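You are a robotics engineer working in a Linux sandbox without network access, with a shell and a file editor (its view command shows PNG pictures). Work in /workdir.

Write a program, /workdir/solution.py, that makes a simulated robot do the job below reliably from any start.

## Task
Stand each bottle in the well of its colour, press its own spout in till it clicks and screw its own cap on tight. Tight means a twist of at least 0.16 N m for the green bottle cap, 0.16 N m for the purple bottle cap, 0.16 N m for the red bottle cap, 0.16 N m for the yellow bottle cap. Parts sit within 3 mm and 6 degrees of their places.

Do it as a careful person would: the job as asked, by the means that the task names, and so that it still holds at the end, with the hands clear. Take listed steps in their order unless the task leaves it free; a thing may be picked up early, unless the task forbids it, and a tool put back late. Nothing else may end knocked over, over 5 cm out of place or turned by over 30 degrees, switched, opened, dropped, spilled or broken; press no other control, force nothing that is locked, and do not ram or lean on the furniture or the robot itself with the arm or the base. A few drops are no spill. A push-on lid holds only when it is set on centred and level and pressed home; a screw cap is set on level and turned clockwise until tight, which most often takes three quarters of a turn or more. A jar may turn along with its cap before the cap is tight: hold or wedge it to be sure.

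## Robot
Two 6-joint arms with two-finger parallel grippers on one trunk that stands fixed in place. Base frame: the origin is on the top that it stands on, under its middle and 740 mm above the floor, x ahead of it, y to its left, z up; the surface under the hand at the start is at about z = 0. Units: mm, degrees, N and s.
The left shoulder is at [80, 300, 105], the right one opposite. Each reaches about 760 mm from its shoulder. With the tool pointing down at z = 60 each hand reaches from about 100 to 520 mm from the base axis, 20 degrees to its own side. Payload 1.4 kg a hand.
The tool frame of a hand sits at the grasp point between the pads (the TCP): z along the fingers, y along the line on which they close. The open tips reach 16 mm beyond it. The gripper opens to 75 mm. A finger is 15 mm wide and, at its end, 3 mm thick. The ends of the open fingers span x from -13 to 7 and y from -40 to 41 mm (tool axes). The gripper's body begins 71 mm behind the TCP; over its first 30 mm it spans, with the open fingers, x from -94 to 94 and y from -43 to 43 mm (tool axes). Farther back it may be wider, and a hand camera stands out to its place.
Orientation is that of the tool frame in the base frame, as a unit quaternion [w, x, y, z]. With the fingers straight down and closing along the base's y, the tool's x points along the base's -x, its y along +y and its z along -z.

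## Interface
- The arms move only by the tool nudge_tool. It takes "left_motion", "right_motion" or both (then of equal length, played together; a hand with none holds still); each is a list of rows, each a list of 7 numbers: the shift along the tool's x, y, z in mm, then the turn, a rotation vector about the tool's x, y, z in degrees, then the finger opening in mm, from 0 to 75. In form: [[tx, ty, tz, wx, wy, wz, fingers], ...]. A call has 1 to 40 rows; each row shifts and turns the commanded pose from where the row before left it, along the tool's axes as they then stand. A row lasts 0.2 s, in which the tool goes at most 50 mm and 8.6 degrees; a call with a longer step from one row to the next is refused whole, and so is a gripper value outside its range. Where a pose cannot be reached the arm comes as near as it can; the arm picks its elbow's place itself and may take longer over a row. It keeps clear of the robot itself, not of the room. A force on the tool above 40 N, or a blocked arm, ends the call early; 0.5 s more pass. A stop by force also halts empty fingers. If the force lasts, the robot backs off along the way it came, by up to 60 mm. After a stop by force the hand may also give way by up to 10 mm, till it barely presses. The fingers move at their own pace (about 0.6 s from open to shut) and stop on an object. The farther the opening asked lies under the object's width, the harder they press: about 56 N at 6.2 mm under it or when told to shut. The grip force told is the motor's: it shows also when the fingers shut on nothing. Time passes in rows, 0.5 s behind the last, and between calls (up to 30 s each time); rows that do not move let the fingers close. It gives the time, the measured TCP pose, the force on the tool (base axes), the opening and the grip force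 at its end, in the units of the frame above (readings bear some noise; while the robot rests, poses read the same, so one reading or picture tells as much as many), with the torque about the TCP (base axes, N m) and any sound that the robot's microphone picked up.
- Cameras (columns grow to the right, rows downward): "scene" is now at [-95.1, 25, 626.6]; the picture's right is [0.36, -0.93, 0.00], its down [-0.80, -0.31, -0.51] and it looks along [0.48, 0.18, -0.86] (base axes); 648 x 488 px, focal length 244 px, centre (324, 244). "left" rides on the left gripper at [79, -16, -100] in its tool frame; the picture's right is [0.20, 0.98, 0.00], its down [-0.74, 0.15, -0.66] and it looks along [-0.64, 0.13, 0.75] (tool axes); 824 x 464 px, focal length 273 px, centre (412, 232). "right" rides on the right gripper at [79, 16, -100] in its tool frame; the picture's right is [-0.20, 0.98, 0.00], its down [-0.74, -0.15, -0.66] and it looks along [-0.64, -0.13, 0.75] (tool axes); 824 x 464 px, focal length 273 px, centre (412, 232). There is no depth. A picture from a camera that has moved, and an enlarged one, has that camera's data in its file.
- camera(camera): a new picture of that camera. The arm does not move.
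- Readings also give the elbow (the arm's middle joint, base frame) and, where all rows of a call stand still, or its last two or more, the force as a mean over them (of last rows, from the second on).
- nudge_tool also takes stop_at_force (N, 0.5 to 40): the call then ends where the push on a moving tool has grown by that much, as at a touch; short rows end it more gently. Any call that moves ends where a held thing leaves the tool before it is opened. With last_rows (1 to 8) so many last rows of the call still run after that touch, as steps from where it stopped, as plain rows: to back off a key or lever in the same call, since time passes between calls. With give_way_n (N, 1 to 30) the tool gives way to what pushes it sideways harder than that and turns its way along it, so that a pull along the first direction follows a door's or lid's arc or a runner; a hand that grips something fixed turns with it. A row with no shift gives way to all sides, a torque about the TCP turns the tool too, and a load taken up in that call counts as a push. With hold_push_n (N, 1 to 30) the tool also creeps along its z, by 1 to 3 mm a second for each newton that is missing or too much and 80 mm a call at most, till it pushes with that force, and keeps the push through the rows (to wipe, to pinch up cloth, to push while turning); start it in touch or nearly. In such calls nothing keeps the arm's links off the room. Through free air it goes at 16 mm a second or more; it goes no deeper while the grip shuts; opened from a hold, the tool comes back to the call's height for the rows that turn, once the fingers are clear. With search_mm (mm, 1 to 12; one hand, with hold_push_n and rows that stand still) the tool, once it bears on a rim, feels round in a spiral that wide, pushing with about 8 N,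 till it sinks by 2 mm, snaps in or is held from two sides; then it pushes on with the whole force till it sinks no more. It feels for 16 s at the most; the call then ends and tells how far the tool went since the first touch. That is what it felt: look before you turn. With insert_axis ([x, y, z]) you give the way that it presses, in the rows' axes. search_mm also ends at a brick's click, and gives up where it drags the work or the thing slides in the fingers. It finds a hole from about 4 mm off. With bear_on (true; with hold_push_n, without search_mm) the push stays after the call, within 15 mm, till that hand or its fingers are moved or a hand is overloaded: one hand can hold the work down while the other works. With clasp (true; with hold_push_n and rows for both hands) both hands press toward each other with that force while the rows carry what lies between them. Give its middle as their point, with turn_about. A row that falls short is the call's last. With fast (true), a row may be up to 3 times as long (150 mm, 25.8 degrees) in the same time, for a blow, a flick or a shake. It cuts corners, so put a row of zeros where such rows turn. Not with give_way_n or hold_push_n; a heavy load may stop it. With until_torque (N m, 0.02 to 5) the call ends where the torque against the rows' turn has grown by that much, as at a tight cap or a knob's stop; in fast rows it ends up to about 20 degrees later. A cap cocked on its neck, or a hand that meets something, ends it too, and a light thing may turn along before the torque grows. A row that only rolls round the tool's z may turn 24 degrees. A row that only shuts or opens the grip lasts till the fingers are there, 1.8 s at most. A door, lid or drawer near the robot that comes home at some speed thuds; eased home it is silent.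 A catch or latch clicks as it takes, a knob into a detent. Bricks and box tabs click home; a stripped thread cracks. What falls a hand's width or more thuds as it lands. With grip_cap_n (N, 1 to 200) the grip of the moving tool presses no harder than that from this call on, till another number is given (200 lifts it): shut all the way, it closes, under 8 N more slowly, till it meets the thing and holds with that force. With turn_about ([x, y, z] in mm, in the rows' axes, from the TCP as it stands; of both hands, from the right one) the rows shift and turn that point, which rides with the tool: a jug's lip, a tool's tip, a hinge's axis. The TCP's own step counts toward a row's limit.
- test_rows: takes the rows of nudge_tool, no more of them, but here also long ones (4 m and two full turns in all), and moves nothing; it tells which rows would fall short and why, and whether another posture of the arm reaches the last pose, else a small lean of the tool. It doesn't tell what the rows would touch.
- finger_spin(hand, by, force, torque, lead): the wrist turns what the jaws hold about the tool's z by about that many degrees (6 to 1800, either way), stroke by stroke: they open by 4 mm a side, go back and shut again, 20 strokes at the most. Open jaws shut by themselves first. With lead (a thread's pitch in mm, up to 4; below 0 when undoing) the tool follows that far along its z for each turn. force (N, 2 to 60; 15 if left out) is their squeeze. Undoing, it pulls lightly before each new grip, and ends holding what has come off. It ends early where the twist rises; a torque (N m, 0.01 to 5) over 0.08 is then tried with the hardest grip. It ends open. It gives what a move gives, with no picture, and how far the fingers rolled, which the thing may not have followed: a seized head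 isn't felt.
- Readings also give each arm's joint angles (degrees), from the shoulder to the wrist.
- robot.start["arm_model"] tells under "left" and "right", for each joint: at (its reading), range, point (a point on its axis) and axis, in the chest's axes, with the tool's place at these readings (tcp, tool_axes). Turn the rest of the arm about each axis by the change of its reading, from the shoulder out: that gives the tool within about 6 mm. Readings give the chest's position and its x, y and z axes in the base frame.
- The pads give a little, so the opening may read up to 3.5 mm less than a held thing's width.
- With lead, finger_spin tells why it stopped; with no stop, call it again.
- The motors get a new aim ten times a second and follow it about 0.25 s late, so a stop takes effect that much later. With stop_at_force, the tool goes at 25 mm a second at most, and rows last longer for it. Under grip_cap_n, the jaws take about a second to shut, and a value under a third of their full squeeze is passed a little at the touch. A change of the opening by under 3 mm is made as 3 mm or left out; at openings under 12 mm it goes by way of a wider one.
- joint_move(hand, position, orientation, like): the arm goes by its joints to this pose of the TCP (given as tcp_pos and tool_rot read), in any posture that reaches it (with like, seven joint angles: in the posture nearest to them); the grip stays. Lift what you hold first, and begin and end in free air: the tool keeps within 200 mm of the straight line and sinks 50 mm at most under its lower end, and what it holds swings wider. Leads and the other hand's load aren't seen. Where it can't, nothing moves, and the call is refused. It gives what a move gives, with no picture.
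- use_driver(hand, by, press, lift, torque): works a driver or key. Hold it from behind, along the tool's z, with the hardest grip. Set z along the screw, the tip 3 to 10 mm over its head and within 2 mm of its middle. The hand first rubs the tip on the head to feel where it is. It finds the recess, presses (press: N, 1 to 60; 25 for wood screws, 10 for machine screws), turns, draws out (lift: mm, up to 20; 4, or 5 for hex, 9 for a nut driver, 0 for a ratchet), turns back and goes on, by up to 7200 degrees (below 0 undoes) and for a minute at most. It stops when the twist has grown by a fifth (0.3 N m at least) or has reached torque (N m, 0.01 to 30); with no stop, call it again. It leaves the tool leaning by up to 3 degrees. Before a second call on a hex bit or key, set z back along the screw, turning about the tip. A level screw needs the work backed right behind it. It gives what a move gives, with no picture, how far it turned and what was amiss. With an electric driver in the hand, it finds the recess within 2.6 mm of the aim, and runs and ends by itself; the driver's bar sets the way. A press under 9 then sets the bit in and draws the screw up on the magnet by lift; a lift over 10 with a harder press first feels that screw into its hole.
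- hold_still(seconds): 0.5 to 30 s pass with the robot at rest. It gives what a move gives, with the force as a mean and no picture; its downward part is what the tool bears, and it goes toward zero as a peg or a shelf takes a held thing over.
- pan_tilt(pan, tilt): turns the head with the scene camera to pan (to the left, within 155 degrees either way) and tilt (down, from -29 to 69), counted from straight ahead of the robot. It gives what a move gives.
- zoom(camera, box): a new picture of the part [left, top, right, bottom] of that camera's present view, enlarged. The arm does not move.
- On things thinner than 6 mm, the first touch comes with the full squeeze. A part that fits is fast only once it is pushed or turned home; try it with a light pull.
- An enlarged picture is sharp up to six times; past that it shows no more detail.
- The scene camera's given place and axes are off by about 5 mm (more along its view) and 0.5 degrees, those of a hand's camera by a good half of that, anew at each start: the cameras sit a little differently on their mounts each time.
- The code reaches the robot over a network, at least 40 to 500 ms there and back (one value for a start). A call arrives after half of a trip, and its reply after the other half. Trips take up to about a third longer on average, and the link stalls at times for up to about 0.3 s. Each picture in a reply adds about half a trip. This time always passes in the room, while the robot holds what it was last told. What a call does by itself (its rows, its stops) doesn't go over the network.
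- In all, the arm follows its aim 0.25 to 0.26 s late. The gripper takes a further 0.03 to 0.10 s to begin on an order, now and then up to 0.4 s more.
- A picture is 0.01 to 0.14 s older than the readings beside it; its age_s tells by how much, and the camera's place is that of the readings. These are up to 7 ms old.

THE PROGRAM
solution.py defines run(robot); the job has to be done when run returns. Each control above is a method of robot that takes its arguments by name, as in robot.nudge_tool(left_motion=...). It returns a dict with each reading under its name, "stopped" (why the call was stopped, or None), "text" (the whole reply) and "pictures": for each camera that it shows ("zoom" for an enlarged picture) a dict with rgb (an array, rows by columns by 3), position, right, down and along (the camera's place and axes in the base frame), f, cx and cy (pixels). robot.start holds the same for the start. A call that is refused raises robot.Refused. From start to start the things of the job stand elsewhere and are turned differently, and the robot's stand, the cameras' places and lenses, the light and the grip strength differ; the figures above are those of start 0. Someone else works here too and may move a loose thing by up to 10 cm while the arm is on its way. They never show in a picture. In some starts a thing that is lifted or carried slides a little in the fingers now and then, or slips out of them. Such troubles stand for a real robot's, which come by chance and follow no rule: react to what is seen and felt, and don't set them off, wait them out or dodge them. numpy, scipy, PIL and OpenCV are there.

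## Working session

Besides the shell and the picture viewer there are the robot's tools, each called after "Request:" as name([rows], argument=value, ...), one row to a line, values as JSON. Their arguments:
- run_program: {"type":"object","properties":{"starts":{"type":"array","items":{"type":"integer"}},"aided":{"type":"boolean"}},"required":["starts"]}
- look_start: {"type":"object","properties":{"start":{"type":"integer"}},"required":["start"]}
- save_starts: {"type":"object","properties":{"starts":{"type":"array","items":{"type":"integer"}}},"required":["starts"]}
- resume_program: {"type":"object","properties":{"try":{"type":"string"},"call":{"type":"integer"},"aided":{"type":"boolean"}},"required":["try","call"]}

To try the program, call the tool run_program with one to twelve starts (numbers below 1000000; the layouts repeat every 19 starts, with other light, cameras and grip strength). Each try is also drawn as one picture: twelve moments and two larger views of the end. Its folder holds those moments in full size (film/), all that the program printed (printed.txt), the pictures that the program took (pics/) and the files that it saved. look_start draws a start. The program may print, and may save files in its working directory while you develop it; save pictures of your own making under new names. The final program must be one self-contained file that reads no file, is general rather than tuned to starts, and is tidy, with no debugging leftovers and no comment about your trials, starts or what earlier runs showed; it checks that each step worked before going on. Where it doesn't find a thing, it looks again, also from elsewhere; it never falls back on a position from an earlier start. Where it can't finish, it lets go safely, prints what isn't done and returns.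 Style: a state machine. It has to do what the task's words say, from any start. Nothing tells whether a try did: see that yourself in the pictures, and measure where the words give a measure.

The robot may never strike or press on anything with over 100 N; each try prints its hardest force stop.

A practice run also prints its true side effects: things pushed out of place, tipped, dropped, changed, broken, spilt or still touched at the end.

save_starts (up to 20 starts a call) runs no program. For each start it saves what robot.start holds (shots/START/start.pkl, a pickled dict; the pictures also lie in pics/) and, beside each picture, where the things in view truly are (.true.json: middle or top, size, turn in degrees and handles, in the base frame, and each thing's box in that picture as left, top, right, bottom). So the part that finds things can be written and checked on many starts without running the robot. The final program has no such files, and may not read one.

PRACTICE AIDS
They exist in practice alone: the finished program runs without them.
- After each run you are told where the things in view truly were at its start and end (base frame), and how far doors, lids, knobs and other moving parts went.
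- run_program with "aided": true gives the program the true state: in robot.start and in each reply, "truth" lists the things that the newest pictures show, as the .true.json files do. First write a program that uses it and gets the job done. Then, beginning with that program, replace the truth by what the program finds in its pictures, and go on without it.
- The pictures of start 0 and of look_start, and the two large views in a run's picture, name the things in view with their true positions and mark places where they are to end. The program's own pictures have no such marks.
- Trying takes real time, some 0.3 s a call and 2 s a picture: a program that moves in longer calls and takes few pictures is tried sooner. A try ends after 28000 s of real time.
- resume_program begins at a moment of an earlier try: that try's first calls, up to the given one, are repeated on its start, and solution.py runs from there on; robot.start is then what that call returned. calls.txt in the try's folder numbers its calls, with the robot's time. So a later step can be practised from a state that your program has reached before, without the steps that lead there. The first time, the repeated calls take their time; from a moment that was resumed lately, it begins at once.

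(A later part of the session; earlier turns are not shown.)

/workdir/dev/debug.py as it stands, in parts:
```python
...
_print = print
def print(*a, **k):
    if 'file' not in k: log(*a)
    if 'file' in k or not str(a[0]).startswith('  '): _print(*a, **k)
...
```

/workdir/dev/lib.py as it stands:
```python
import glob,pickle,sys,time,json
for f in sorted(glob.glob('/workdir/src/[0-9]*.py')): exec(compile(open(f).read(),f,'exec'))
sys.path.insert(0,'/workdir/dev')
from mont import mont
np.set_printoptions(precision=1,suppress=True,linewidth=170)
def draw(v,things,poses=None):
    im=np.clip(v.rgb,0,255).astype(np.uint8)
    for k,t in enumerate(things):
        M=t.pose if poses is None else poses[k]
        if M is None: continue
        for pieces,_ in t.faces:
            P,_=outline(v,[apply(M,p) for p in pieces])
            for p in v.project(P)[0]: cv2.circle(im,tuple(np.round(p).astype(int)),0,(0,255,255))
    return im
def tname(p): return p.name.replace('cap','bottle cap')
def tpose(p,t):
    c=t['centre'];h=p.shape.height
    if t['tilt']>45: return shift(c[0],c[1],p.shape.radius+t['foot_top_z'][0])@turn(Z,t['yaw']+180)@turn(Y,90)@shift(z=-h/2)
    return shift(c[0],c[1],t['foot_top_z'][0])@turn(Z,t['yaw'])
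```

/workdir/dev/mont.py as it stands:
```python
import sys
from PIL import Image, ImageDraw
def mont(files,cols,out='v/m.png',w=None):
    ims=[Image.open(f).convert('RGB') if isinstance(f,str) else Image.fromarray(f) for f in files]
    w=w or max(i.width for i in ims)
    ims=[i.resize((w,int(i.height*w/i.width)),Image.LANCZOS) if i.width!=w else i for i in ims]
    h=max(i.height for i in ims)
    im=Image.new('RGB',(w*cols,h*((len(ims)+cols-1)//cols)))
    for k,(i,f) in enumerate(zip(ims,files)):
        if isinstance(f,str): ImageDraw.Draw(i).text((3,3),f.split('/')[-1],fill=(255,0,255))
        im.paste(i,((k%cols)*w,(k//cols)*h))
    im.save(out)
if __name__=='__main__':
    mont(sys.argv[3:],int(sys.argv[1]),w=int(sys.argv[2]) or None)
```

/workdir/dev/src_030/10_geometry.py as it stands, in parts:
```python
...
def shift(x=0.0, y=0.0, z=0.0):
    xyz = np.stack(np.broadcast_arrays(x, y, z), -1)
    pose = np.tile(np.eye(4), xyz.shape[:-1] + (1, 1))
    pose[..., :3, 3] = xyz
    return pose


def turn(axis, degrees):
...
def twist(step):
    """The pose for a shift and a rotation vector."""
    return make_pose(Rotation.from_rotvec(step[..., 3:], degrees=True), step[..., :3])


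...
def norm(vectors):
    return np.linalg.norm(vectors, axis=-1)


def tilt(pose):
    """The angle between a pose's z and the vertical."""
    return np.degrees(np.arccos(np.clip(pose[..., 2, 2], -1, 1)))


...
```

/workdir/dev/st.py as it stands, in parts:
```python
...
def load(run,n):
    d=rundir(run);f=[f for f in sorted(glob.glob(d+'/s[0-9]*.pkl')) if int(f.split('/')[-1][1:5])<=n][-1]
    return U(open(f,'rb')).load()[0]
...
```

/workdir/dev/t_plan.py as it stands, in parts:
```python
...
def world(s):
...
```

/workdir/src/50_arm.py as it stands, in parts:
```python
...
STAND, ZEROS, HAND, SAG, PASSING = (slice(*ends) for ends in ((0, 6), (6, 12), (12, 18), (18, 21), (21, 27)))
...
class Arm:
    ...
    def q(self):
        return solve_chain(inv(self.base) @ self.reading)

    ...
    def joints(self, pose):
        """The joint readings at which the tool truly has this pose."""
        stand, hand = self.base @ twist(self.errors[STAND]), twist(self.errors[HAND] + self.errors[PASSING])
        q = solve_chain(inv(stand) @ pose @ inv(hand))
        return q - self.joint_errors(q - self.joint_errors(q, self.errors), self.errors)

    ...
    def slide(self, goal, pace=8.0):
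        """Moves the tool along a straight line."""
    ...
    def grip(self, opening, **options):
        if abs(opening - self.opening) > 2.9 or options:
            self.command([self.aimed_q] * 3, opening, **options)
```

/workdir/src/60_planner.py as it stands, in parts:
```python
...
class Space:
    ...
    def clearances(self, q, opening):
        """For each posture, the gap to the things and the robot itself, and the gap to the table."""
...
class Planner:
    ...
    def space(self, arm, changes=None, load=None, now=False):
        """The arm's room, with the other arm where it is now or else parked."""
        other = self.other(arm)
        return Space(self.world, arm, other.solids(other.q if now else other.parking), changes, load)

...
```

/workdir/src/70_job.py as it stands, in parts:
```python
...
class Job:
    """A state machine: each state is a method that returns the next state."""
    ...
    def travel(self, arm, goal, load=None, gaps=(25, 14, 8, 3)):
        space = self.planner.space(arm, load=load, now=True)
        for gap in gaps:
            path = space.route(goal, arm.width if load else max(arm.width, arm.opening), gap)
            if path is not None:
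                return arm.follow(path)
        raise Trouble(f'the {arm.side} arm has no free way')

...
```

```bash
cd /workdir && ls runs/034_start61 | grep -E "d02[0-3]" ; ls runs/034_start61/film; sed -n '/^\[205\]/,/^\[236\]/p' runs/034_start61/log.txt | cut -c1-220; echo; sed -n '/approach yellow bottle/,$p' runs/034_start42/log.txt | cut -c1-220 | head -40; echo;  sed -n '/approach yellow bottle/,$p' runs/034_start80/log.txt | cut -c1-220 | head -40
```

```text
d0203_fit.jpg
d0205_fit.jpg
d0208_fit.jpg
d0211_fit.jpg
d0233_fit.jpg
d0235_fit.jpg
d0238_fit.jpg
00_0s.png
01_33s.png
02_57s.png
03_80s.png
04_114s.png
05_147s.png
06_183s.png
07_237s.png
08_300s.png
09_357s.png
10_445s.png
11_551s.png
[205] fit [-0.8  0.   2.1  0.   0.1 -0.1] [0.8 0.9 0.8] rack:0.41 board:0.61 green bottle:0.38 purple bottle:0.44 red bottle:0.31 yellow bottle:0.66 green cap:0.97 purple cap:0.92 red cap:0.92 yellow cap:0.81 green spout
[205] == approach yellow bottle left stage cost 20.3 w21.5 o35.5 pitch 5 t=0 cpu=33
[208] fit [-0.1  0.1 -0.3 -0.   0.1  0. ] [0.8 0.9 0.5] yellow bottle:0.68
[211] fit [-0.1 -0.1 -0.9 -0.   0.1 -0. ] [0.8 1.  0.4] yellow bottle:0.75
[211] == grasp yellow bottle left stage cost 19.4 w21.5 o35.5 pitch 5 t=0 cpu=36
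[230] grasp: the fingers closed to 0.0 mm on the yellow bottle
[230] == recover t=369 cpu=36
[233] fit [0. 0. 0. 0. 0. 0.] [0.8 1.  0.7] 
[233] == choose t=0 cpu=36
[235] fit [-0.7 -0.2  1.2  0.   0.  -0.1] [0.8 0.9 0.8] rack:0.43 board:0.58 green bottle:0.38 purple bottle:0.41 red bottle:0.34 green cap:0.97 purple cap:0.92 red cap:0.95 yellow cap:0.78 green spout:0.97 purple spout:
[235] changed yellow bottle [810.6 483.2  44.1] [855.2 467.6  18. ] dot -0.0 ev 0.00
[235] == approach green spout left stage cost 7.4 w20.4 o34.4 pitch 80 t=0 cpu=41
[238] fit [-0.3 -0.6  0.4  0.2 -0.3  0. ] [0.2 0.4 0.3] rack:0.37 board:0.81 green bottle:0.48 purple bottle:0.47 red bottle:0.41 yellow bottle:0.61 green cap:0.87 purple cap:0.52 red cap:0.90 green spout:0.88 red spout:
[241] fit [ 0.5  0.5 -0.1  0.  -0.1  0.1] [0.5 0.4 0.4] rack:0.70 green spout:0.87
[241] == grasp green spout left stage cost 2.0 w20.4 o34.4 pitch 80 t=0 cpu=42
[250] fit [-0.  0. -0. -0. -0. -0.] [0. 0. 0.] green spout:0.55[ 0.5 -0.2 -0.1]
[250] fit [-0.  0. -0. -0. -0. -0.] [0. 0. 0.] green spout:0.54[ 0.5 -0.3 -0.3]
[250] fit [ 0.  0.  0. -0.  0. -0.] [0. 0. 0.] green spout:0.55[-6.2 -0.3 -1.7]
[250] fit [-0.  0. -0. -0. -0. -0.] [0. 0. 0.] green spout:0.52[ 7.3 -0.2  1.2]
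[250] == carry t=0 cpu=42
[251] == lay_down t=414 cpu=45
[252] fit [-0.  0.  0. -0. -0.  0.] [0. 0. 0.] green spout:0.64[ 0.2 -0.1 -0.4]
[252] fit [-0.  0.  0. -0. -0. -0.] [0. 0. 0.] green spout:0.65[ 0.3 -0.2 -0.5]
[252] fit [ 0.  0.  0. -0.  0. -0.] [0. 0. 0.] green spout:0.66[-6.5 -0.2 -1.9]
[252] fit [-0.  0. -0. -0. -0.  0.] [0. 0. 0.] green spout:0.65[ 7.1 -0.2  0.8]
[262] fit [-0.6 -0.3  0.5 -0.2 -0.1 -0.2] [0.4 0.3 0.4] rack:0.53 board:0.63 red bottle:0.33 green cap:0.68 purple cap:0.87 red cap:0.87 yellow cap:0.69 green spout:0.97 yellow spout:0.84
[262] == choose t=0 cpu=45
[264] fit [-0.8  0.   2.6 -0.   0.1 -0. ] [0.8 0.9 0.8] rack:0.38 board:0.58 green bottle:0.37 purple bottle:0.43 red bottle:0.42 yellow bottle:0.54 green cap:0.98 purple cap:0.93 red cap:0.95 yellow cap:0.80 green spout
[264] choose: no way to take the yellow bottle
[264] == recover t=0 cpu=46
[264] == choose t=0 cpu=46
[265] fit [-0.5 -0.   1.5  0.   0.  -0.1] [0.8 0.9 0.8] rack:0.42 board:0.61 green bottle:0.39 purple bottle:0.42 red bottle:0.32 green cap:0.97 purple cap:0.93 red cap:0.93 yellow cap:0.80 green spout:0.95 purple spout:
[265] == search t=0 cpu=47
[267] fit [-0.1 -0.4  0.6  0.  -0.2 -0. ] [0.5 0.5 0.4] rack:0.33 board:0.69 green bottle:0.36 purple bottle:0.39 red bottle:0.43 green cap:0.84 red cap:0.45 green spout:0.95 purple spout:0.97 red spout:0.87
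[269] found yellow bottle [861.8 474.3  18. ] tilt 90 ev 0.00
[269] fit [-0.5 -0.7  0.1 -0.2  0.1 -0.2] [0.4 0.5 0.3] rack:0.71 green bottle:0.44 purple bottle:0.41 red bottle:0.39 yellow bottle:0.47 green cap:0.91 purple cap:0.87 red cap:0.91 yellow spout:0.72
[269] == choose t=0 cpu=47
[271] fit [-0.9 -0.   2.   0.   0.  -0. ] [0.8 0.9 0.8] rack:0.39 board:0.55 green bottle:0.37 purple bottle:0.42 red bottle:0.39 yellow bottle:0.51 green cap:0.98 purple cap:0.93 red cap:0.93 yellow cap:0.79 green spout
[271] changed yellow bottle [861.8 474.3  18. ] [880.8 437.3  18. ] dot -0.0 ev 0.00
[271] choose: no way to take the yellow bottle
[271] == recover t=0 cpu=49
[271] == choose t=0 cpu=49
[272] fit [-0.8 -0.1  1.8  0.   0.  -0.1] [0.8 0.9 0.8] rack:0.41 board:0.63 green bottle:0.40 purple bottle:0.43 red bottle:0.33 green cap:0.97 purple cap:0.92 red cap:0.93 yellow cap:0.77 green spout:0.93 purple spout:
[272] == search t=0 cpu=49
[274] found yellow bottle [861.9 469.9  18. ] tilt 90 ev 0.00
[274] fit [ 0.3  0.4  0.1 -0.1  0.1  0.1] [0.3 0.4 0.3] rack:0.75 green bottle:0.43 purple bottle:0.42 red bottle:0.42 green cap:0.84 purple cap:0.77 red cap:0.94 green spout:0.90 yellow spout:0.77
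[274] == choose t=0 cpu=50
[276] fit [-0.8 -0.   2.1  0.   0.  -0. ] [0.8 0.9 0.8] rack:0.40 board:0.57 green bottle:0.36 purple bottle:0.43 red bottle:0.40 yellow bottle:0.52 green cap:0.98 purple cap:0.90 red cap:0.93 yellow cap:0.79 green spout
[276] changed yellow bottle [861.9 469.9  18. ] [880.8 436.4  18. ] dot -0.0 ev 0.00
[276] choose: no way to take the yellow bottle
[276] == recover t=0 cpu=51
[276] == choose t=0 cpu=51
[277] fit [-0.8 -0.2  2.2  0.   0.1 -0.1] [0.8 0.9 0.8] rack:0.42 board:0.62 green bottle:0.39 purple bottle:0.43 red bottle:0.34 green cap:0.96 purple cap:0.90 red cap:0.94 yellow cap:0.79 green spout:0.92 purple spout:
[277] == search t=0 cpu=51
[279] fit [ 0.3  0.1  0.2  0.1 -0.   0. ] [0.4 0.5 0.4] rack:0.40 board:0.87 red bottle:0.25 green cap:0.70 purple cap:0.69 red cap:0.95 purple spout:0.97 red spout:0.90
[281] found yellow bottle [866.2 445.2  18. ] tilt 90 ev 0.00
[281] fit [ 0.1  0.1 -0.1 -0.1  0.  -0.2] [0.4 0.5 0.4] rack:0.65 green bottle:0.44 purple bottle:0.44 red bottle:0.83 green cap:0.68 red cap:0.91 yellow spout:0.77
[281] == choose t=0 cpu=52
[283] fit [-0.8  0.1  2.   0.   0.  -0.1] [0.8 0.9 0.8] rack:0.39 board:0.56 green bottle:0.36 purple bottle:0.43 red bottle:0.40 green cap:0.98 purple cap:0.91 red cap:0.93 yellow cap:0.78 green spout:0.91 purple spout:
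[283] changed yellow bottle [866.2 445.2  18. ] [880.7 436.9  18. ] dot -1.0 ev 0.00
[283] choose: no way to take the yellow bottle
[283] == recover t=0 cpu=53
[283] == choose t=0 cpu=53
[284] fit [-0.8 -0.3  2.1  0.   0.1 -0.1] [0.8 0.9 0.8] rack:0.42 board:0.63 green bottle:0.39 purple bottle:0.42 red bottle:0.33 green cap:0.95 purple cap:0.92 red cap:0.94 yellow cap:0.77 green spout:0.93 purple spout:
[284] == approach green spout left  cost 4.2 w20.4 o34.4 pitch 70 t=0 cpu=53
[287] fit [-0.3  0.2  0.2 -0.1 -0.2  0.2] [0.5 0.4 0.3] rack:0.40 board:0.79 green bottle:0.29 purple bottle:0.41 red bottle:0.48 green cap:0.69 purple cap:0.85 red cap:0.91 yellow cap:0.68 green spout:0.94 yellow spout:
[290] fit [-0. -0. -0. -0. -0.  0.] [0.8 0.8 0.6] green spout:0.88
[290] == grasp green spout left  cost 4.3 w20.4 o34.4 pitch 70 t=0 cpu=54
[300] fit [-0.  0.  0. -0. -0.  0.] [0. 0. 0.] green spout:0.57[ 0.6 -0.1 -0.1]
[300] fit [-0.  0.  0. -0. -0. -0.] [0. 0. 0.] green spout:0.59[ 0.7 -0.1 -0.3]
[300] fit [ 0.  0.  0. -0.  0. -0.] [0. 0. 0.] green spout:0.58[-5.7 -0.2 -2.9]
[300] fit [-0.  0. -0. -0. -0.  0.] [0. 0. 0.] green spout:0.57[ 7.2 -0.1  2.1]
[300] == carry t=0 cpu=54
[301] == fit t=500 cpu=54
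[304] fit [-0.1 -0.   0.4 -0.1  0.   0. ] [0.5 0.4 0.4] rack:0.36 green bottle:0.40 purple bottle:0.47
[305] fit [-0.  0.  0. -0. -0. -0.] [0. 0. 0.] green spout:0.39[ 0.  -0.1 -0.1]
[305] fit [ 0. -0.  0.  0.  0.  0.] [0. 0. 0.] green spout:0.38[-0.9  0.2  0.5]
[305] fit [ 0.  0. -0. -0. -0. -0.] [0. 0. 0.] green spout:0.19[-3.2 -1.   9.7]
[305] fit [-0.  0. -0. -0. -0. -0.] [0. 0. 0.] green spout:0.37[ 4.7 -0.2  4.6]
[307] fit [-0.1  0.   0.3 -0.1 -0.  -0. ] [0.4 0.4 0.3] rack:0.51 green bottle:0.50 purple bottle:0.64
[313]   in 0 -0.8457735032679778 [-0.4 -0.1  1.1] [-1.1, 0.7, 1.7]
[314]   home [2.4 0.1 1. ] [-1.6, -0.5, 2.1]
[318] found yellow bottle [865.6 444.   18. ] tilt 90 ev 0.00
[318] fit [ 0.2 -0.4  0.1 -0.1  0.  -0. ] [0.6 0.5 0.3] green bottle:0.56 purple bottle:0.34 yellow bottle:0.49
[318] fit [ 0. -0.  0.  0.  0. -0.] [0. 0. 0.] green spout:0.89
[318]   inspect green spout 0.67 0.33 0.89 1.2
[318] == press t=0 cpu=55
[321] fit [-0.2  0.9 -0.  -0.   0.1 -0. ] [0.4 0.5 0.5] rack:0.49 green bottle:0.43 purple bottle:0.86 green cap:0.92 yellow spout:0.84
[322] fit [ 0.   0.7 -0.1 -0.1  0.1 -0.1] [0.5 0.5 0.5] rack:0.65 green bottle:0.46 purple bottle:0.52 green cap:0.95 yellow spout:0.91
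[322] fit [ 0. -0. -0. -0. -0. -0.] [0. 0. 0.] green spout:0.83
[322]   inspect green spout 0.94 0.06 0.83 2.9
[340] SOUND heard snap
[340]   press 14 [-0.02, 0.19, 13.3] [-1.3 -0.3 -1.7]
[343] fit [ 0.2 -0.5 -0.2 -0.2  0.  -0.1] [0.5 0.5 0.5] rack:0.53 green bottle:0.49 purple bottle:0.54 green cap:0.93 yellow spout:0.90
[343] fit [ 0.  0. -0.  0. -0. -0.] [0. 0. 0.] green spout:0.98
[343]   inspect green spout 0.94 0.06 0.98 2.2
[343] == choose t=0 cpu=56

[195] == approach yellow bottle left stage cost 17.4 w21.5 o35.5 pitch 5 t=0 cpu=41
[198] fit [ 0.  -0.   0.1 -0.  -0.  -0. ] [0.9 1.  0.6] yellow bottle:0.72
[201] fit [-0.2 -0.1 -1.2 -0.   0.1  0. ] [0.8 1.  0.4] yellow bottle:0.75
[201] == grasp yellow bottle left stage cost 14.9 w21.5 o35.5 pitch 5 t=0 cpu=45
[222] fit [-0. -0.  0.  0.  0.  0.] [0. 0. 0.] yellow bottle:0.01[ 0. -0. -0.]
[222] fit [-0.  0. -0. -0. -0. -0.] [0. 0. 0.] yellow bottle:0.08[ 4.3 -0.3  3.4]
[222] fit [ 0.  0. -0. -0. -0. -0.] [0. 0. 0.] yellow bottle:0.11[-0.2 -0.3  0.6]
[222] fit [-0. -0.  0.  0.  0.  0.] [0. 0. 0.] yellow bottle:0.11[-0.1  0.3  8. ]
[222] fit [-0. -0.  0.  0. -0.  0.] [0. 0. 0.] yellow bottle:0.06[-4.9  0.7  2.4]
[222] fit [ 0. -0.  0.  0.  0.  0.] [0. 0. 0.] yellow bottle:0.05[-5.4  0.7 -0.8]
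[222] fit [-0. -0.  0.  0.  0.  0.] [0. 0. 0.] yellow bottle:0.04[-1.5  0.5 -0.5]
[222] fit [ 0. -0.  0.  0.  0.  0.] [0. 0. 0.] yellow bottle:0.06[-0.8  0.2 -3.3]
[222] fit [-0.  0. -0. -0. -0. -0.] [0. 0. 0.] yellow bottle:0.03[ 2.8 -0.1  2.3]
[222] fit [-0.  0. -0. -0. -0. -0.] [0. 0. 0.] yellow bottle:0.06[ 3.8 -0.2  1.8]
[222] fit [-0.  0. -0. -0. -0. -0.] [0. 0. 0.] yellow bottle:0.06[ 3.8 -0.1  2.2]
[222] fit [ 0.  0. -0. -0. -0. -0.] [0. 0. 0.] yellow bottle:0.07[ 0.2  0.3 -0.2]
[222] fit [ 0.  0. -0. -0. -0. -0.] [0. 0. 0.] yellow bottle:0.08[ 0.5 -0.1 -0.6]
[222] fit [-0.  0. -0. -0. -0. -0.] [0. 0. 0.] yellow bottle:0.08[ 4.3 -0.3  3.4]
[222] fit [ 0.  0. -0. -0. -0. -0.] [0. 0. 0.] yellow bottle:0.11[-0.2 -0.3  0.6]
[222] fit [-0. -0.  0.  0.  0.  0.] [0. 0. 0.] yellow bottle:0.11[-0.1  0.3  8. ]
[222] fit [ 0. -0.  0.  0.  0. -0.] [0. 0. 0.] yellow bottle:0.08[-1.   0.1  0. ]
[222] fit [-0.  0. -0. -0. -0. -0.] [0. 0. 0.] yellow bottle:0.11[ 2.   0.2 -1.2]
[222] fit [-0. -0.  0.  0. -0.  0.] [0. 0. 0.] yellow bottle:0.08[ 0.1 -0.4 -0.8]
[222] fit [-0.  0. -0. -0. -0. -0.] [0. 0. 0.] yellow bottle:0.03[-0.2  0.1 -0.7]
[222] fit [-0.  0. -0. -0. -0. -0.] [0. 0. 0.] yellow bottle:0.03[-0.   0.  -0.4]
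[222] fit [-0.  0. -0. -0. -0. -0.] [0. 0. 0.] yellow bottle:0.09[-0.5  0.1 -0.7]
[222] fit [ 0.  0. -0. -0.  0.  0.] [0. 0. 0.] yellow bottle:0.13[-0.5 -0.1  0.4]
[222] fit [ 0. -0.  0.  0.  0. -0.] [0. 0. 0.] yellow bottle:0.03[-1.9  0.1 -0.9]
[222] fit [-0. -0.  0.  0. -0.  0.] [0. 0. 0.] yellow bottle:0.11[ 2.2  1.  -4. ]
[222] fit [ 0.  0.  0. -0.  0. -0.] [0. 0. 0.] yellow bottle:0.03[-2.   0.2 -1.1]
[222] fit [ 0. -0.  0.  0.  0.  0.] [0. 0. 0.] yellow bottle:0.02[-0.4  0.  -0.3]
[222] fit [-0. -0. -0.  0. -0.  0.] [0. 0. 0.] yellow bottle:0.05[ 2.3 -0.2  1. ]
[222] fit [-0. -0.  0.  0. -0.  0.] [0. 0. 0.] yellow bottle:0.05[ 1.1 -0.1  0.1]
[222] fit [-0. -0.  0.  0. -0.  0.] [0. 0. 0.] yellow bottle:0.04[ 0.1 -0.  -0. ]
[222] fit [ 0. -0.  0.  0.  0.  0.] [0. 0. 0.] yellow bottle:0.05[-1.9  0.1 -1.5]
[222] fit [ 0. -0. -0.  0.  0.  0.] [0. 0. 0.] yellow bottle:0.73[-4.4  7.6  1. ]
[222] fit [ 0. -0. -0.  0.  0.  0.] [0. 0. 0.] yellow bottle:0.67[-10.9   6.2   0. ]
[222] fit [-0. -0. -0.  0. -0.  0.] [0. 0. 0.] yellow bottle:0.68[2.  8.8 0.7]
[222] fit [ 0.  0. -0. -0. -0. -0.] [0. 0. 0.] yellow bottle:0.15[-0.2  0.5 -3.2]
[222] fit [-0.  0. -0. -0. -0. -0.] [0. 0. 0.] yellow bottle:0.07[2.1 0.2 1.7]

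[191] == approach yellow bottle left stage cost 16.5 w21.5 o35.5 pitch 5 t=0 cpu=40
[194] fit [ 0.  -0.1  0.  -0.  -0.  -0. ] [0.9 1.  0.5] yellow bottle:0.67
[197] fit [-0.2 -0.2 -1.  -0.   0.1 -0. ] [0.9 1.1 0.4] yellow bottle:0.71
[197] == grasp yellow bottle left stage cost 15.3 w21.5 o35.5 pitch 5 t=0 cpu=44
[214] fit [ 0.  0.  0. -0.  0. -0.] [0. 0. 0.] yellow bottle:0.11[-1.5  0.1 -0.6]
[214] fit [-0. -0.  0.  0. -0.  0.] [0. 0. 0.] yellow bottle:0.26[ -1.    1.9 -22. ]
[214] fit [ 0.  0.  0. -0.  0. -0.] [0. 0. 0.] yellow bottle:0.16[-3.5 -0.2 -0.3]
[214] fit [-0. -0. -0.  0. -0.  0.] [0. 0. 0.] yellow bottle:0.16[ 4.1 -1.  -4.2]
[214] == carry t=0 cpu=44
[214] carry: the left arm has no free way
[214] == recover t=0 cpu=46
[215] == carry t=405 cpu=46
[215] carry: the left arm has no free way
[215] == recover t=405 cpu=48
[215] == carry t=405 cpu=48
[215] carry: the left arm has no free way
[215] == recover t=405 cpu=50
[215] == carry t=405 cpu=50
[215] carry: the left arm has no free way
[215] == recover t=405 cpu=50
[215] == carry t=405 cpu=50
[215] carry: the left arm has no free way
[215] == recover t=405 cpu=50
[218] fit [0. 0. 0. 0. 0. 0.] [1.  1.1 0.7] 
[218] == choose t=0 cpu=50
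[220] fit [ 0.1  0.3  1.2 -0.   0.1 -0. ] [0.8 0.9 0.8] rack:0.45 board:0.66 green bottle:0.41 purple bottle:0.40 red bottle:0.37 green cap:0.98 purple cap:0.94 red cap:0.94 yellow cap:0.81 green spout:0.94 purple spout:
[220] == search t=0 cpu=51
[222] fit [ 0.3  0.5  0.4 -0.  -0.   0. ] [0.6 0.7 0.5] rack:0.32 board:0.97 yellow cap:0.77 green spout:0.96 purple spout:0.97 red spout:0.78
[224] fit [-0.5  0.3  0.1 -0.1  0.1 -0.2] [0.3 0.5 0.4] rack:0.65 green bottle:0.24 red bottle:0.36 green cap:0.57 purple cap:0.92 red cap:0.90 purple spout:0.80 red spout:0.89
[226] fit [-0.1  0.1 -0.1 -0.1 -0.1 -0. ] [0.8 0.8 0.6] board:0.79 purple cap:0.55 yellow cap:0.78 green spout:0.83
[228] fit [-0.2 -0.4 -0.3 -0.  -0.1 -0.1] [0.7 0.7 0.4] board:0.92 red bottle:0.31 green cap:0.94 purple cap:0.88 red cap:0.69 yellow cap:0.67 green spout:0.94 purple spout:0.97 red spout:0.83
[230] fit [-0.3  0.   0.4 -0.1  0.1 -0.1] [0.3 0.4 0.4] rack:0.68 purple bottle:0.29 red bottle:0.41 green cap:0.69 red cap:0.94 red spout:0.88 yellow spout:0.83
[232] found yellow bottle [878.6 455.5  18. ] tilt 90 ev 0.00
[232] fit [-0.3 -0.3  0.2 -0.1 -0.1 -0.1] [0.8 0.7 0.6] rack:0.68 yellow bottle:0.54 yellow spout:0.91
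[232] == choose t=0 cpu=52
[234] fit [-0.1  0.6  2.3 -0.   0.1 -0.1] [0.8 0.9 0.8] rack:0.42 board:0.63 green bottle:0.37 purple bottle:0.44 red bottle:0.39 yellow bottle:0.51 green cap:0.98 purple cap:0.92 red cap:0.95 yellow cap:0.79 green spout
[234] changed yellow bottle [878.6 455.5  18. ] [890.1 416.4  18. ] dot -0.0 ev 0.00
[234] choose: no way to take the yellow bottle
[234] == recover t=0 cpu=54
[234] == choose t=0 cpu=54
```

```bash
cd /workdir; cat dev/t_far6.py dev/t_far8.py; grep -n "yellow bottle" -A12 shots/4/pics/000_scene.true.json | head -40
```

```text
exec(open('dev/t_plan.py').read().split("if __name__")[0])
w,arms=world(4);pl=Planner(w,arms);a=arms[0];p=w.parts['bottle','yellow'];sp=pl.space(a,{p:None})
for roll in(0,10,-10,18,-18,25,-25,32,-32):
  for h in (85,):
    best=(0,)
    for lean in np.arange(76,96,.5):
        for yaw in range(-20,21,4):
            d=np.arange(750,810,.5)
            T=shift(60+d,300)@turn(Z,180+yaw)@shift(z=h)@turn(Y,180-lean)@turn(Z,roll)@shift(-1,0,-13)
            if T[0,0,2]<0: T=shift(60+d,300)@turn(Z,yaw)@shift(z=h)@turn(Y,180-lean)@turn(Z,roll)@shift(-1,0,-13)
            q=a.joints(T);ok=joint_reserve(q)>.5
            if ok.any() and sp.clearances(q[ok][-1:],37)[1][0]>2: best=max(best,(d[ok][-1],lean,yaw))
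    print(roll,h,best)
exec(open('dev/st.py').read())
for n in(207,210,212,214):
    j=load('033_start61',n);p=j.world.parts['bottle','yellow'];print(n,None if p.pose is None else (p.middle,tilt(p.pose).round(1),p.seen_from))
j=load('033_start61',212);a=j.arms[0];p=j.world.parts['bottle','yellow'];a.reply['left_grip_width']=75
import json
d=rundir('033_start61');F=sorted(glob.glob(d+'/pics/*left*.json'));print(F)
pic=json.load(open(F[-1]));pic['rgb']=np.array(Image.open(F[-1][:-4]+'png').convert('RGB'))
a.forget_posture();v=handview(a,pic);print(v.pose[:3,3],probe_shares(v,v.labels,p,p.pose))
for px in blobs(v,v.labels,p.bits,400):
    print(len(px),v.cast(px,44).mean(0),j.world.search(v,v.labels,p,px)[0])
    for P in likely_poses(v,v.labels,p,np.eye(4),px,1500,.3)+[p.pose]:
        f=Fit(v,[(p,P,ON_TABLE)],reaches=(3,2,1,1));print(P[:3,3],f.poses[0][:3,3],tilt(f.poses[0]),f.agreement,probe_shares(v,v.labels,p,f.poses[0]),covered(v,p,f.poses[0],px))
1:{"time_s": 0.0, "things": [{"name": "green bottle", "centre": [294.0, 461.0, 44.0], "size": [36.0, 36.0, 88.0], "yaw": 31.0, "tilt": 0, "foot_top_z": [0.0, 88.0]}, {"name": "purple bottle", "centre": [659.0, 442.0, 44.0], "size": [36.0, 36.0, 88.0], "yaw": -116.0, "tilt": 0, "foot_top_z": [0.0, 88.0]}, {"name": "red bottle", "centre": [363.0, 351.0, 44.0], "size": [36.0, 36.0, 88.0], "yaw": 180.0, "tilt": 0, "foot_top_z": [0.0, 88.0], "box": [215, 205, 238, 233]}, {"name": "green spout", "centre": [297.0, 141.0, 11.0], "size": [21.0, 21.0, 32.0], "yaw": -116.0, "tilt": 90, "foot_top_z": [0.0, 21.0], "box": [291, 248, 302, 257]}, {"name": "green bottle cap", "centre": [560.0, 96.0, 16.0], "size": [32.0, 32.0, 44.0], "yaw": 51.0, "tilt": 90, "foot_top_z": [0.0, 32.0], "box": [317, 178, 333, 193]}, {"name": "purple spout", "centre":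 [324.0, -50.0, 11.0], "size": [21.0, 21.0, 32.0], "yaw": -56.0, "tilt": 90, "foot_top_z": [0.0, 21.0], "box": [361, 247, 373, 256]}, {"name": "purple bottle cap", "centre": [264.0, 241.0, 16.0], "size": [32.0, 32.0, 44.0], "yaw": 139.0, "tilt": 90, "foot_top_z": [0.0, 32.0], "box": [246, 248, 267, 266]}, {"name": "red spout", "centre": [492.0, 9.0, 11.0], "size": [21.0, 21.0, 32.0], "yaw": -106.0, "tilt": 90, "foot_top_z": [0.0, 21.0], "box": [345, 201, 355, 208]}, {"name": "red bottle cap", "centre": [359.0, 249.0, 16.0], "size": [32.0, 32.0, 44.0], "yaw": 14.0, "tilt": 90, "foot_top_z": [0.0, 32.0], "box": [257, 220, 269, 238]}, {"name": "yellow spout", "centre": [509.0, 365.0, 11.0], "size": [21.0, 21.0, 32.0], "yaw": -144.0, "tilt": 90, "foot_top_z": [0.0, 21.0], "box": [237, 187, 244, 195]}, {"name": "yellow bottle cap", "centre": [237.0, -170.0, 16.0], "size": [32.0, 32.0, 44.0], "yaw": -142.0, "tilt": 90, "foot_top_z": [0.0, 32.0], "box": [403, 274, 424, 296]}, {"name": "spout board", "centre": [175.0, 23.0, 8.0], "size": [200.0, 50.0, 15.0], "yaw": -135.0, "tilt": 0, "foot_top_z": [0.0, 15.0], "box": [302, 265, 370, 339]}, {"name": "bottle leaflet", "centre": [675.0, -52.0, 133.0], "size": [420.0, 193.0, 265.0], "yaw": -141.0, "tilt": 0, "foot_top_z": [0.0, 265.0], "box": [317, 59, 459, 220]}]}
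```

```bash
cd /workdir && python dev/mont.py 2 800 runs/034_start61/d0208_fit.jpg runs/034_start61/d0211_fit.jpg runs/034_start80/d0214_fit.jpg runs/034_start42/d0222_fit.jpg
```

```text
(no output)
```

View /workdir/v/m.png

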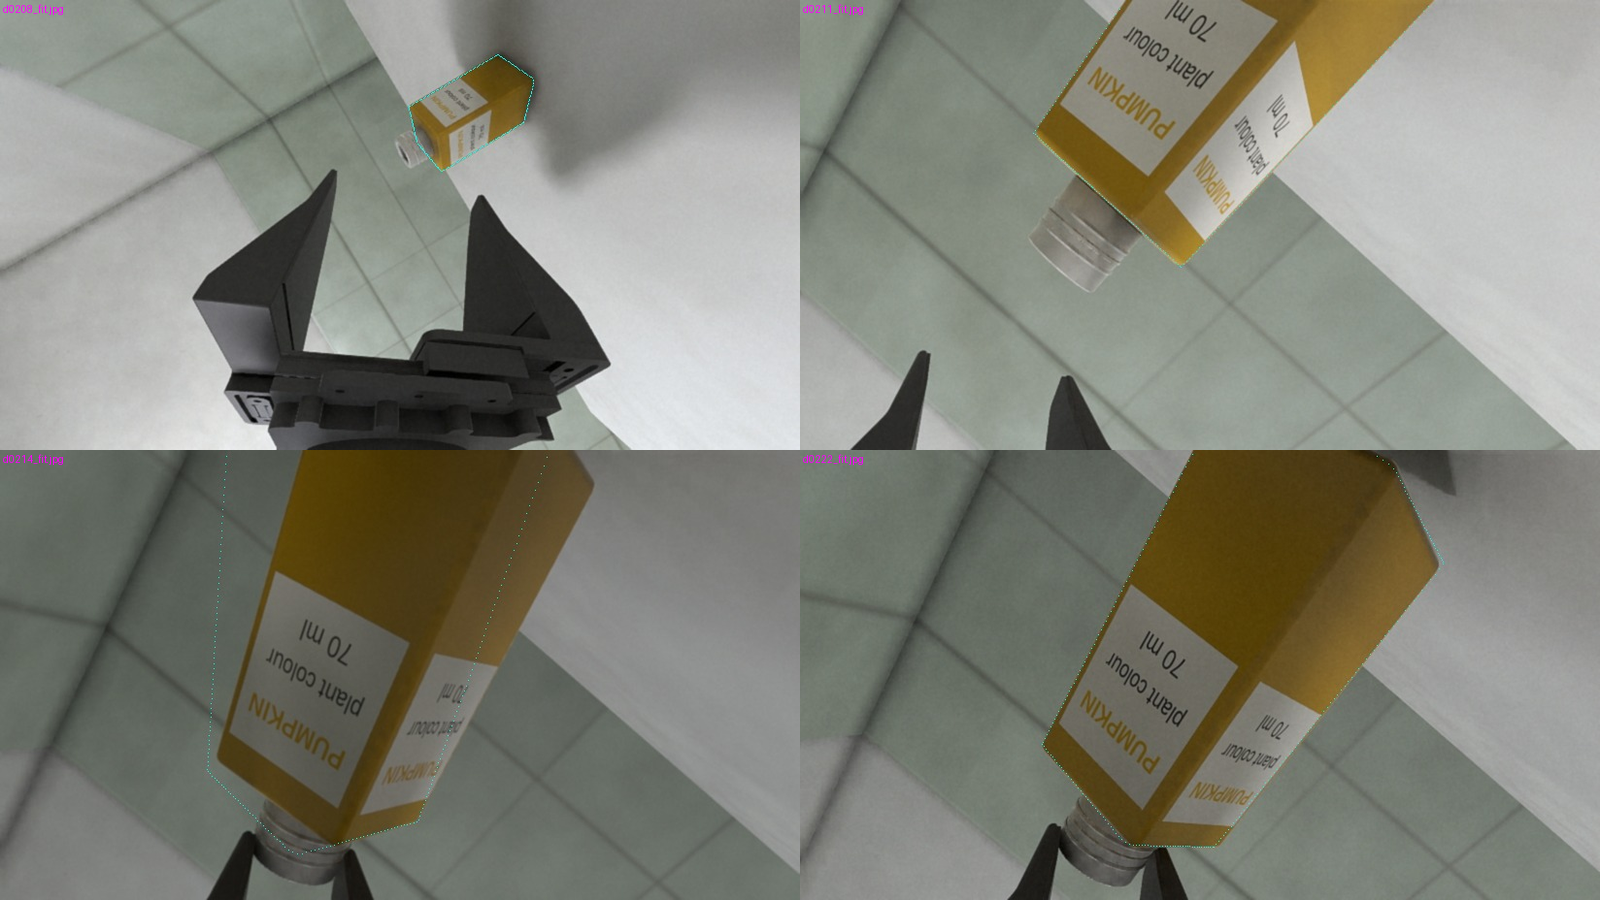

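```bash
cd /workdir && cat dev/x_far.py; cat dev/t_plan.py | head -40; ls runs | grep -E "^02[6-9]|^03[1-4]"; tail -20 runs/026*/log.txt | cut -c1-200
```

```text
def run(robot):
    arm = Arm(robot, 'right')
    home = np.array([-10, 10, -10, 40, 0, 0.])
    for q in ([-10, 62, -70, 15, 0, 0], [-10, 58, -70, 40, 18, -47], [-10, 76, -69, -1, 0, 0], [-10, 70, -62, 0, 0, 0], [-10, 50, -50, 35, 0, 0]):
        goal = arm.tool(np.array(q, float)); out = []
        arm.follow([home]); arm.follow([arm.joints(raised(goal, 35, 0.5))]); out.append(f'{(arm.pose - raised(goal, 35, 0.5))[2, 3]:.1f}')
        for rise in (35, 20, 5, 0):
            g = raised(goal, rise, 0.5); arm.slide(g); out.append(f'| {(arm.pose - g)[2, 3]:.1f}')
            for i in range(4): arm.settle(g, 1, 1); out.append(f'{(arm.pose - g)[2, 3]:.1f}')
        _print(*out, (arm.pose - g)[:3, 3])
exec(open('dev/lib.py').read())
import os
class Rob:
    def __init__(s,n): s.start=pickle.load(open(f'shots/{n}/start.pkl','rb'))
def setq(a,q):
    M=a.base@chain(np.array(q,float))[3];a.reply={a.side+'_tcp_pos':M[:3,3],a.side+'_tool_rot':np.roll(Rotation.from_matrix(M[:3,:3]).as_quat(),1),a.side+'_grip_width':75};a.aim=a.reading=M
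def world(s):
    f=f'data/w{s}.pkl';d=pickle.load(open(f'data/m{s}.pkl','rb'))
    if not os.path.exists(f):
        p=stitch(d['tiles']);v=View(p,white_of(d['full']['rgb']),camera_pose(p));w=World();w.find_fixtures(v);w.update(v)
        e=np.median([p.middle-d['truth'][tname(p)]['centre'] for p in w.parts.values() if p.pose is not None and tname(p) in d['truth']],0)
        P={t.name:shift(-e[0],-e[1])@t.pose for t in w.things()}
        P.update({p.name:tpose(p,d['truth'][tname(p)]) for p in w.parts.values() if tname(p) in d['truth']});pickle.dump(P,open(f,'wb'))
    P=pickle.load(open(f,'rb'));w=World()
    for t in (w.rack,w.board,w.leaflet,*w.parts.values()): t.pose=P.get(t.name)
    w.wells={c:shift(x,0,WELL_FLOOR) for c,x in zip(COLOURS,WELL_X)}
    r=Rob(s);arms=[Arm(r,h) for h in('left','right')]
    for a in arms: setq(a,[58*a.sign,-20,12,82,0,0])
    return w,arms
if __name__=='__main__':
  for s in map(int,sys.argv[1:]):
    t0=time.time();w,arms=world(s);out=[]
    for kind,z in(('bottle',0),('spout',NECK_TOP-PLUG_LENGTH+3),('cap',CAP_SEAT+8)):
        todo=[w.parts[kind,c] for c in COLOURS]
        while todo:
            R=[]
            for p in todo:
                T=w.rack.pose@w.wells[p.colour]@shift(z=z)
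                for a,o in(arms,arms[::-1]):
                    sp=Space(w,a,o,[p]+[w.parts[k,p.colour] for k in('bottle','spout')]*0);H=HOLDS[kind]
                    A=hold_costs(sp,p.pose,H)[0].min(1)
                    sp=Space(w,a,o,[p]+[w.parts['bottle',p.colour]]*(kind=='spout'));B=hold_costs(sp,T,H)[0].min(1)
                    C=A+B+[h.cost for h in H];i=C.argmin();R.append((C[i],p,a.side[0],H[i],T,A.min()))
            c,p,side,h,T,_=min(R,key=lambda r:r[0])
            out.append(f'{p.colour[0]}{kind[0]}:{side}{h.lean}{"n"*(h.width==23)}/{c:.0f}' if c<99 else f'{p.colour[0]}{kind[0]}:STAGE({min(r[5] for r in R if r[1] is p):.0f})')
            p.pose=T;todo.remove(p)
    print(s,f'{time.time()-t0:.0f}s',' '.join(out))
026_start8
027_start8
028_start8
029_start8
031_start42
031_start61
031_start80
031_start99
032_start61
033_start61
034_start42
034_start61
034_start80
034_start99
```

```bash
cd /workdir && cat > dev/x_touch.py <<'EOF'
def touch(job):
    arm = job.arms[0]; arm.grip(40)
    for pitch, roll in ((0, 0), (6, 0), (3, -12), (3, 12)):
        def at(h): return shift(745, 425, h) @ turn(Z, 10) @ turn(Y, 90 + pitch) @ turn(Z, roll)
        job.travel(arm, arm.joints(at(125)))
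        out = []
        for h in np.arange(112, 55, -3):
            arm.slide(at(h), 3); p = arm.pose
            gap = job.planner.space(arm).clearances(arm.q[None], 40)[1][0]
            f = arm.reply['left_force'][2]
            out.append(f'{h}:{p[2,3]:.1f}/{tilt(p)-90:.1f}/g{gap:.1f}/f{f:.0f}')
            if p[2, 3] - h > 9 or f > 12: break
        _print(pitch, roll, *out)
        arm.slide(at(125))
Job.touch = touch
EOF
python build.py --resume 034_start61 205 --first touch --extra dev/x_touch.py; grep -n "^205 \|^204 " runs/034_start61/calls.txt
```

```text
['/workdir/runs/034_start61/s0205_approach.pkl']
204:204 324.5 s nudge_tool
205:205 324.8 s zoom
```

Request:
resume_program(try="034_start61", call=205)

```text
start 61: the program ran to its end; ended at 392 s after 46 calls; force stops 0; side effects: none; picture: runs/035_start61/film.png
truly, at the start (base frame, mm): green bottle middle [294.0, 461.0, 44.0], turned 31.0 degrees; purple bottle middle [659.0, 442.0, 44.0], turned -116.0 degrees; red bottle middle [363.0, 351.0, 44.0], turned 180.0 degrees; green spout middle [297.0, 141.0, 11.0], turned -116.0 degrees; green bottle cap middle [560.0, 96.0, 16.0], turned 51.0 degrees; purple spout middle [324.0, -50.0, 11.0], turned -56.0 degrees; purple bottle cap middle [264.0, 241.0, 16.0], turned 139.0 degrees; red spout middle [492.0, 9.0, 11.0], turned -106.0 degrees; red bottle cap middle [359.0, 249.0, 16.0], turned 14.0 degrees; yellow spout middle [509.0, 365.0, 11.0], turned -144.0 degrees; yellow bottle cap middle [237.0, -170.0, 16.0], turned -142.0 degrees; spout board middle [175.0, 23.0, 8.0], turned -135.0 degrees; bottle leaflet middle [675.0, -52.0, 133.0], turned -141.0 degrees
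truly, at the end (base frame, mm): green bottle middle [527.0, 261.0, 52.0], turned -46.0 degrees; purple bottle middle [477.0, 210.0, 52.0], turned -136.0 degrees; red bottle middle [426.0, 160.0, 52.0], turned 134.0 degrees; yellow bottle middle [812.0, 481.0, 44.0], turned 74.0 degrees; green spout middle [297.0, 141.0, 11.0], turned -116.0 degrees; green bottle cap middle [560.0, 96.0, 16.0], turned 51.0 degrees; purple spout middle [324.0, -50.0, 11.0], turned -56.0 degrees; purple bottle cap middle [264.0, 241.0, 16.0], turned 139.0 degrees; red spout middle [492.0, 9.0, 11.0], turned -106.0 degrees; red bottle cap middle [359.0, 249.0, 16.0], turned 14.0 degrees; yellow spout middle [509.0, 365.0, 11.0], turned -144.0 degrees; yellow bottle cap middle [237.0, -170.0, 16.0], turned -142.0 degrees
0 0 112:116.7/-0.2/g10.2/f1 109:113.3/-0.2/g6.8/f1 106:110.3/-0.2/g3.8/f0 103:106.7/-0.2/g0.2/f0 100:104.0/-0.1/g-2.2/f2 97:104.7/-0.6/g-2.4/f2 94:105.6/-1.1/g-2.4/f2
6 0 112:116.2/5.8/g21.9/f-1 109:113.3/5.9/g19.1/f1 106:110.2/6.0/g16.2/f1 103:106.1/6.1/g12.3/f-0 100:105.3/5.9/g11.1/f1 97:100.9/5.9/g6.7/f0 94:98.0/5.9/g3.8/f1 91:94.4/6.0/g0.3/f-0 88:92.0/5.9/g-2.2/f1 85:92.2/5.6/g-2.7/f2 82:92.7/5.3/g-2.7/f2
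3 -12 112:115.1/2.7/g18.9/f-1 109:113.1/2.6/g16.7/f-0 106:110.2/2.6/g13.9/f1 103:106.9/2.6/g10.6/f1 100:101.7/2.9/g5.9/f1 97:100.8/2.7/g4.6/f1 94:96.7/2.8/g0.7/f0 91:94.7/2.7/g-1.5/f0 88:94.3/2.4/g-2.4/f1 85:95.3/1.9/g-2.4/f0
3 12 112:115.1/2.9/g14.3/f1 109:113.4/2.8/g12.2/f0 106:109.5/2.8/g8.5/f1 103:107.2/2.8/g6.0/f1 100:101.9/2.9/g1.1/f-0 97:101.5/2.8/g0.4/f0 94:99.2/2.7/g-2.0/f0 91:99.9/2.3/g-2.2/f3 88:100.5/1.9/g-2.4/f1
calls 251 done gb pb rb
```

```bash
cd /workdir && cat > dev/t_far9.py <<'EOF'
exec(open('dev/st.py').read())
j=load('034_start61',211);a=j.arms[0];p=j.world.parts['bottle','yellow'];sp=j.planner.space(a,{p:None})
print(a.errors.round(2))
B=a.base@twist(a.errors[STAND]);b=B[:3,3];u=(p.middle-b)[:2];D=norm(u);az=np.degrees(np.arctan2(u[1],u[0]));print(D,az)
for roll in(0,-6,-12,-18,-25):
  out=[]
  for h in (85,87,89):
   for el in (-63,-70):
    best=(0,)
    for lean in np.arange(76,96,.25):
        for yaw in range(-12,13,3):
            d=np.arange(755,800,.25)
            T=shift(b[0],b[1])@turn(Z,az)@shift(d)@turn(Z,yaw)@shift(z=h)@turn(Y,180-lean)@shift(-1,0,-13)@turn(Z,roll)
            q=a.joints(T);ok=q[:,2]>el
            if ok.any() and sp.clearances(q[ok][-1:],37)[1][0]>-1.2: best=max(best,(float(d[ok][-1]),float(lean),yaw))
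    out.append(f'h{h}e{el}:{best[0]:.1f}/{best[1]}/{best[2]}')
  print(roll,*out)
EOF
python dev/t_far9.py
```

```text
[-8.5 -1.  -1.6  0.3 -1.4  0.5  0.1  1.  -0.1 -1.6 -0.9 -0.7 -0.7  0.  -0.5 -0.  -0.2 -0.1  0.3  0.4 -0.1  0.4  0.2  0.  -0.   0.  -0. ]
781.1790701706819 13.641307456909667
0 h85e-63:772.0/81.5/0 h85e-70:774.5/81.5/0 h87e-63:773.0/82.25/0 h87e-70:775.8/82.25/0 h89e-63:774.8/83.25/0 h89e-70:777.5/83.25/0
-6 h85e-63:773.5/82.25/3 h85e-70:776.0/82.25/3 h87e-63:775.0/83.25/3 h87e-70:777.8/83.25/3 h89e-63:776.0/84.0/3 h89e-70:778.8/84.0/3
-12 h85e-63:776.0/83.5/3 h85e-70:778.8/83.5/3 h87e-63:777.2/84.25/3 h87e-70:779.8/84.25/3 h89e-63:778.5/85.25/3 h89e-70:781.2/85.25/3
-18 h85e-63:779.2/85.25/6 h85e-70:782.0/85.25/6 h87e-63:780.2/86.0/6 h87e-70:783.0/86.0/6 h89e-63:781.5/87.0/6 h89e-70:784.2/87.0/6
-25 h85e-63:783.5/87.75/6 h85e-70:786.2/87.75/6 h87e-63:784.5/88.75/6 h87e-70:787.2/88.75/6 h89e-63:785.2/89.5/6 h89e-70:787.8/89.5/6
```

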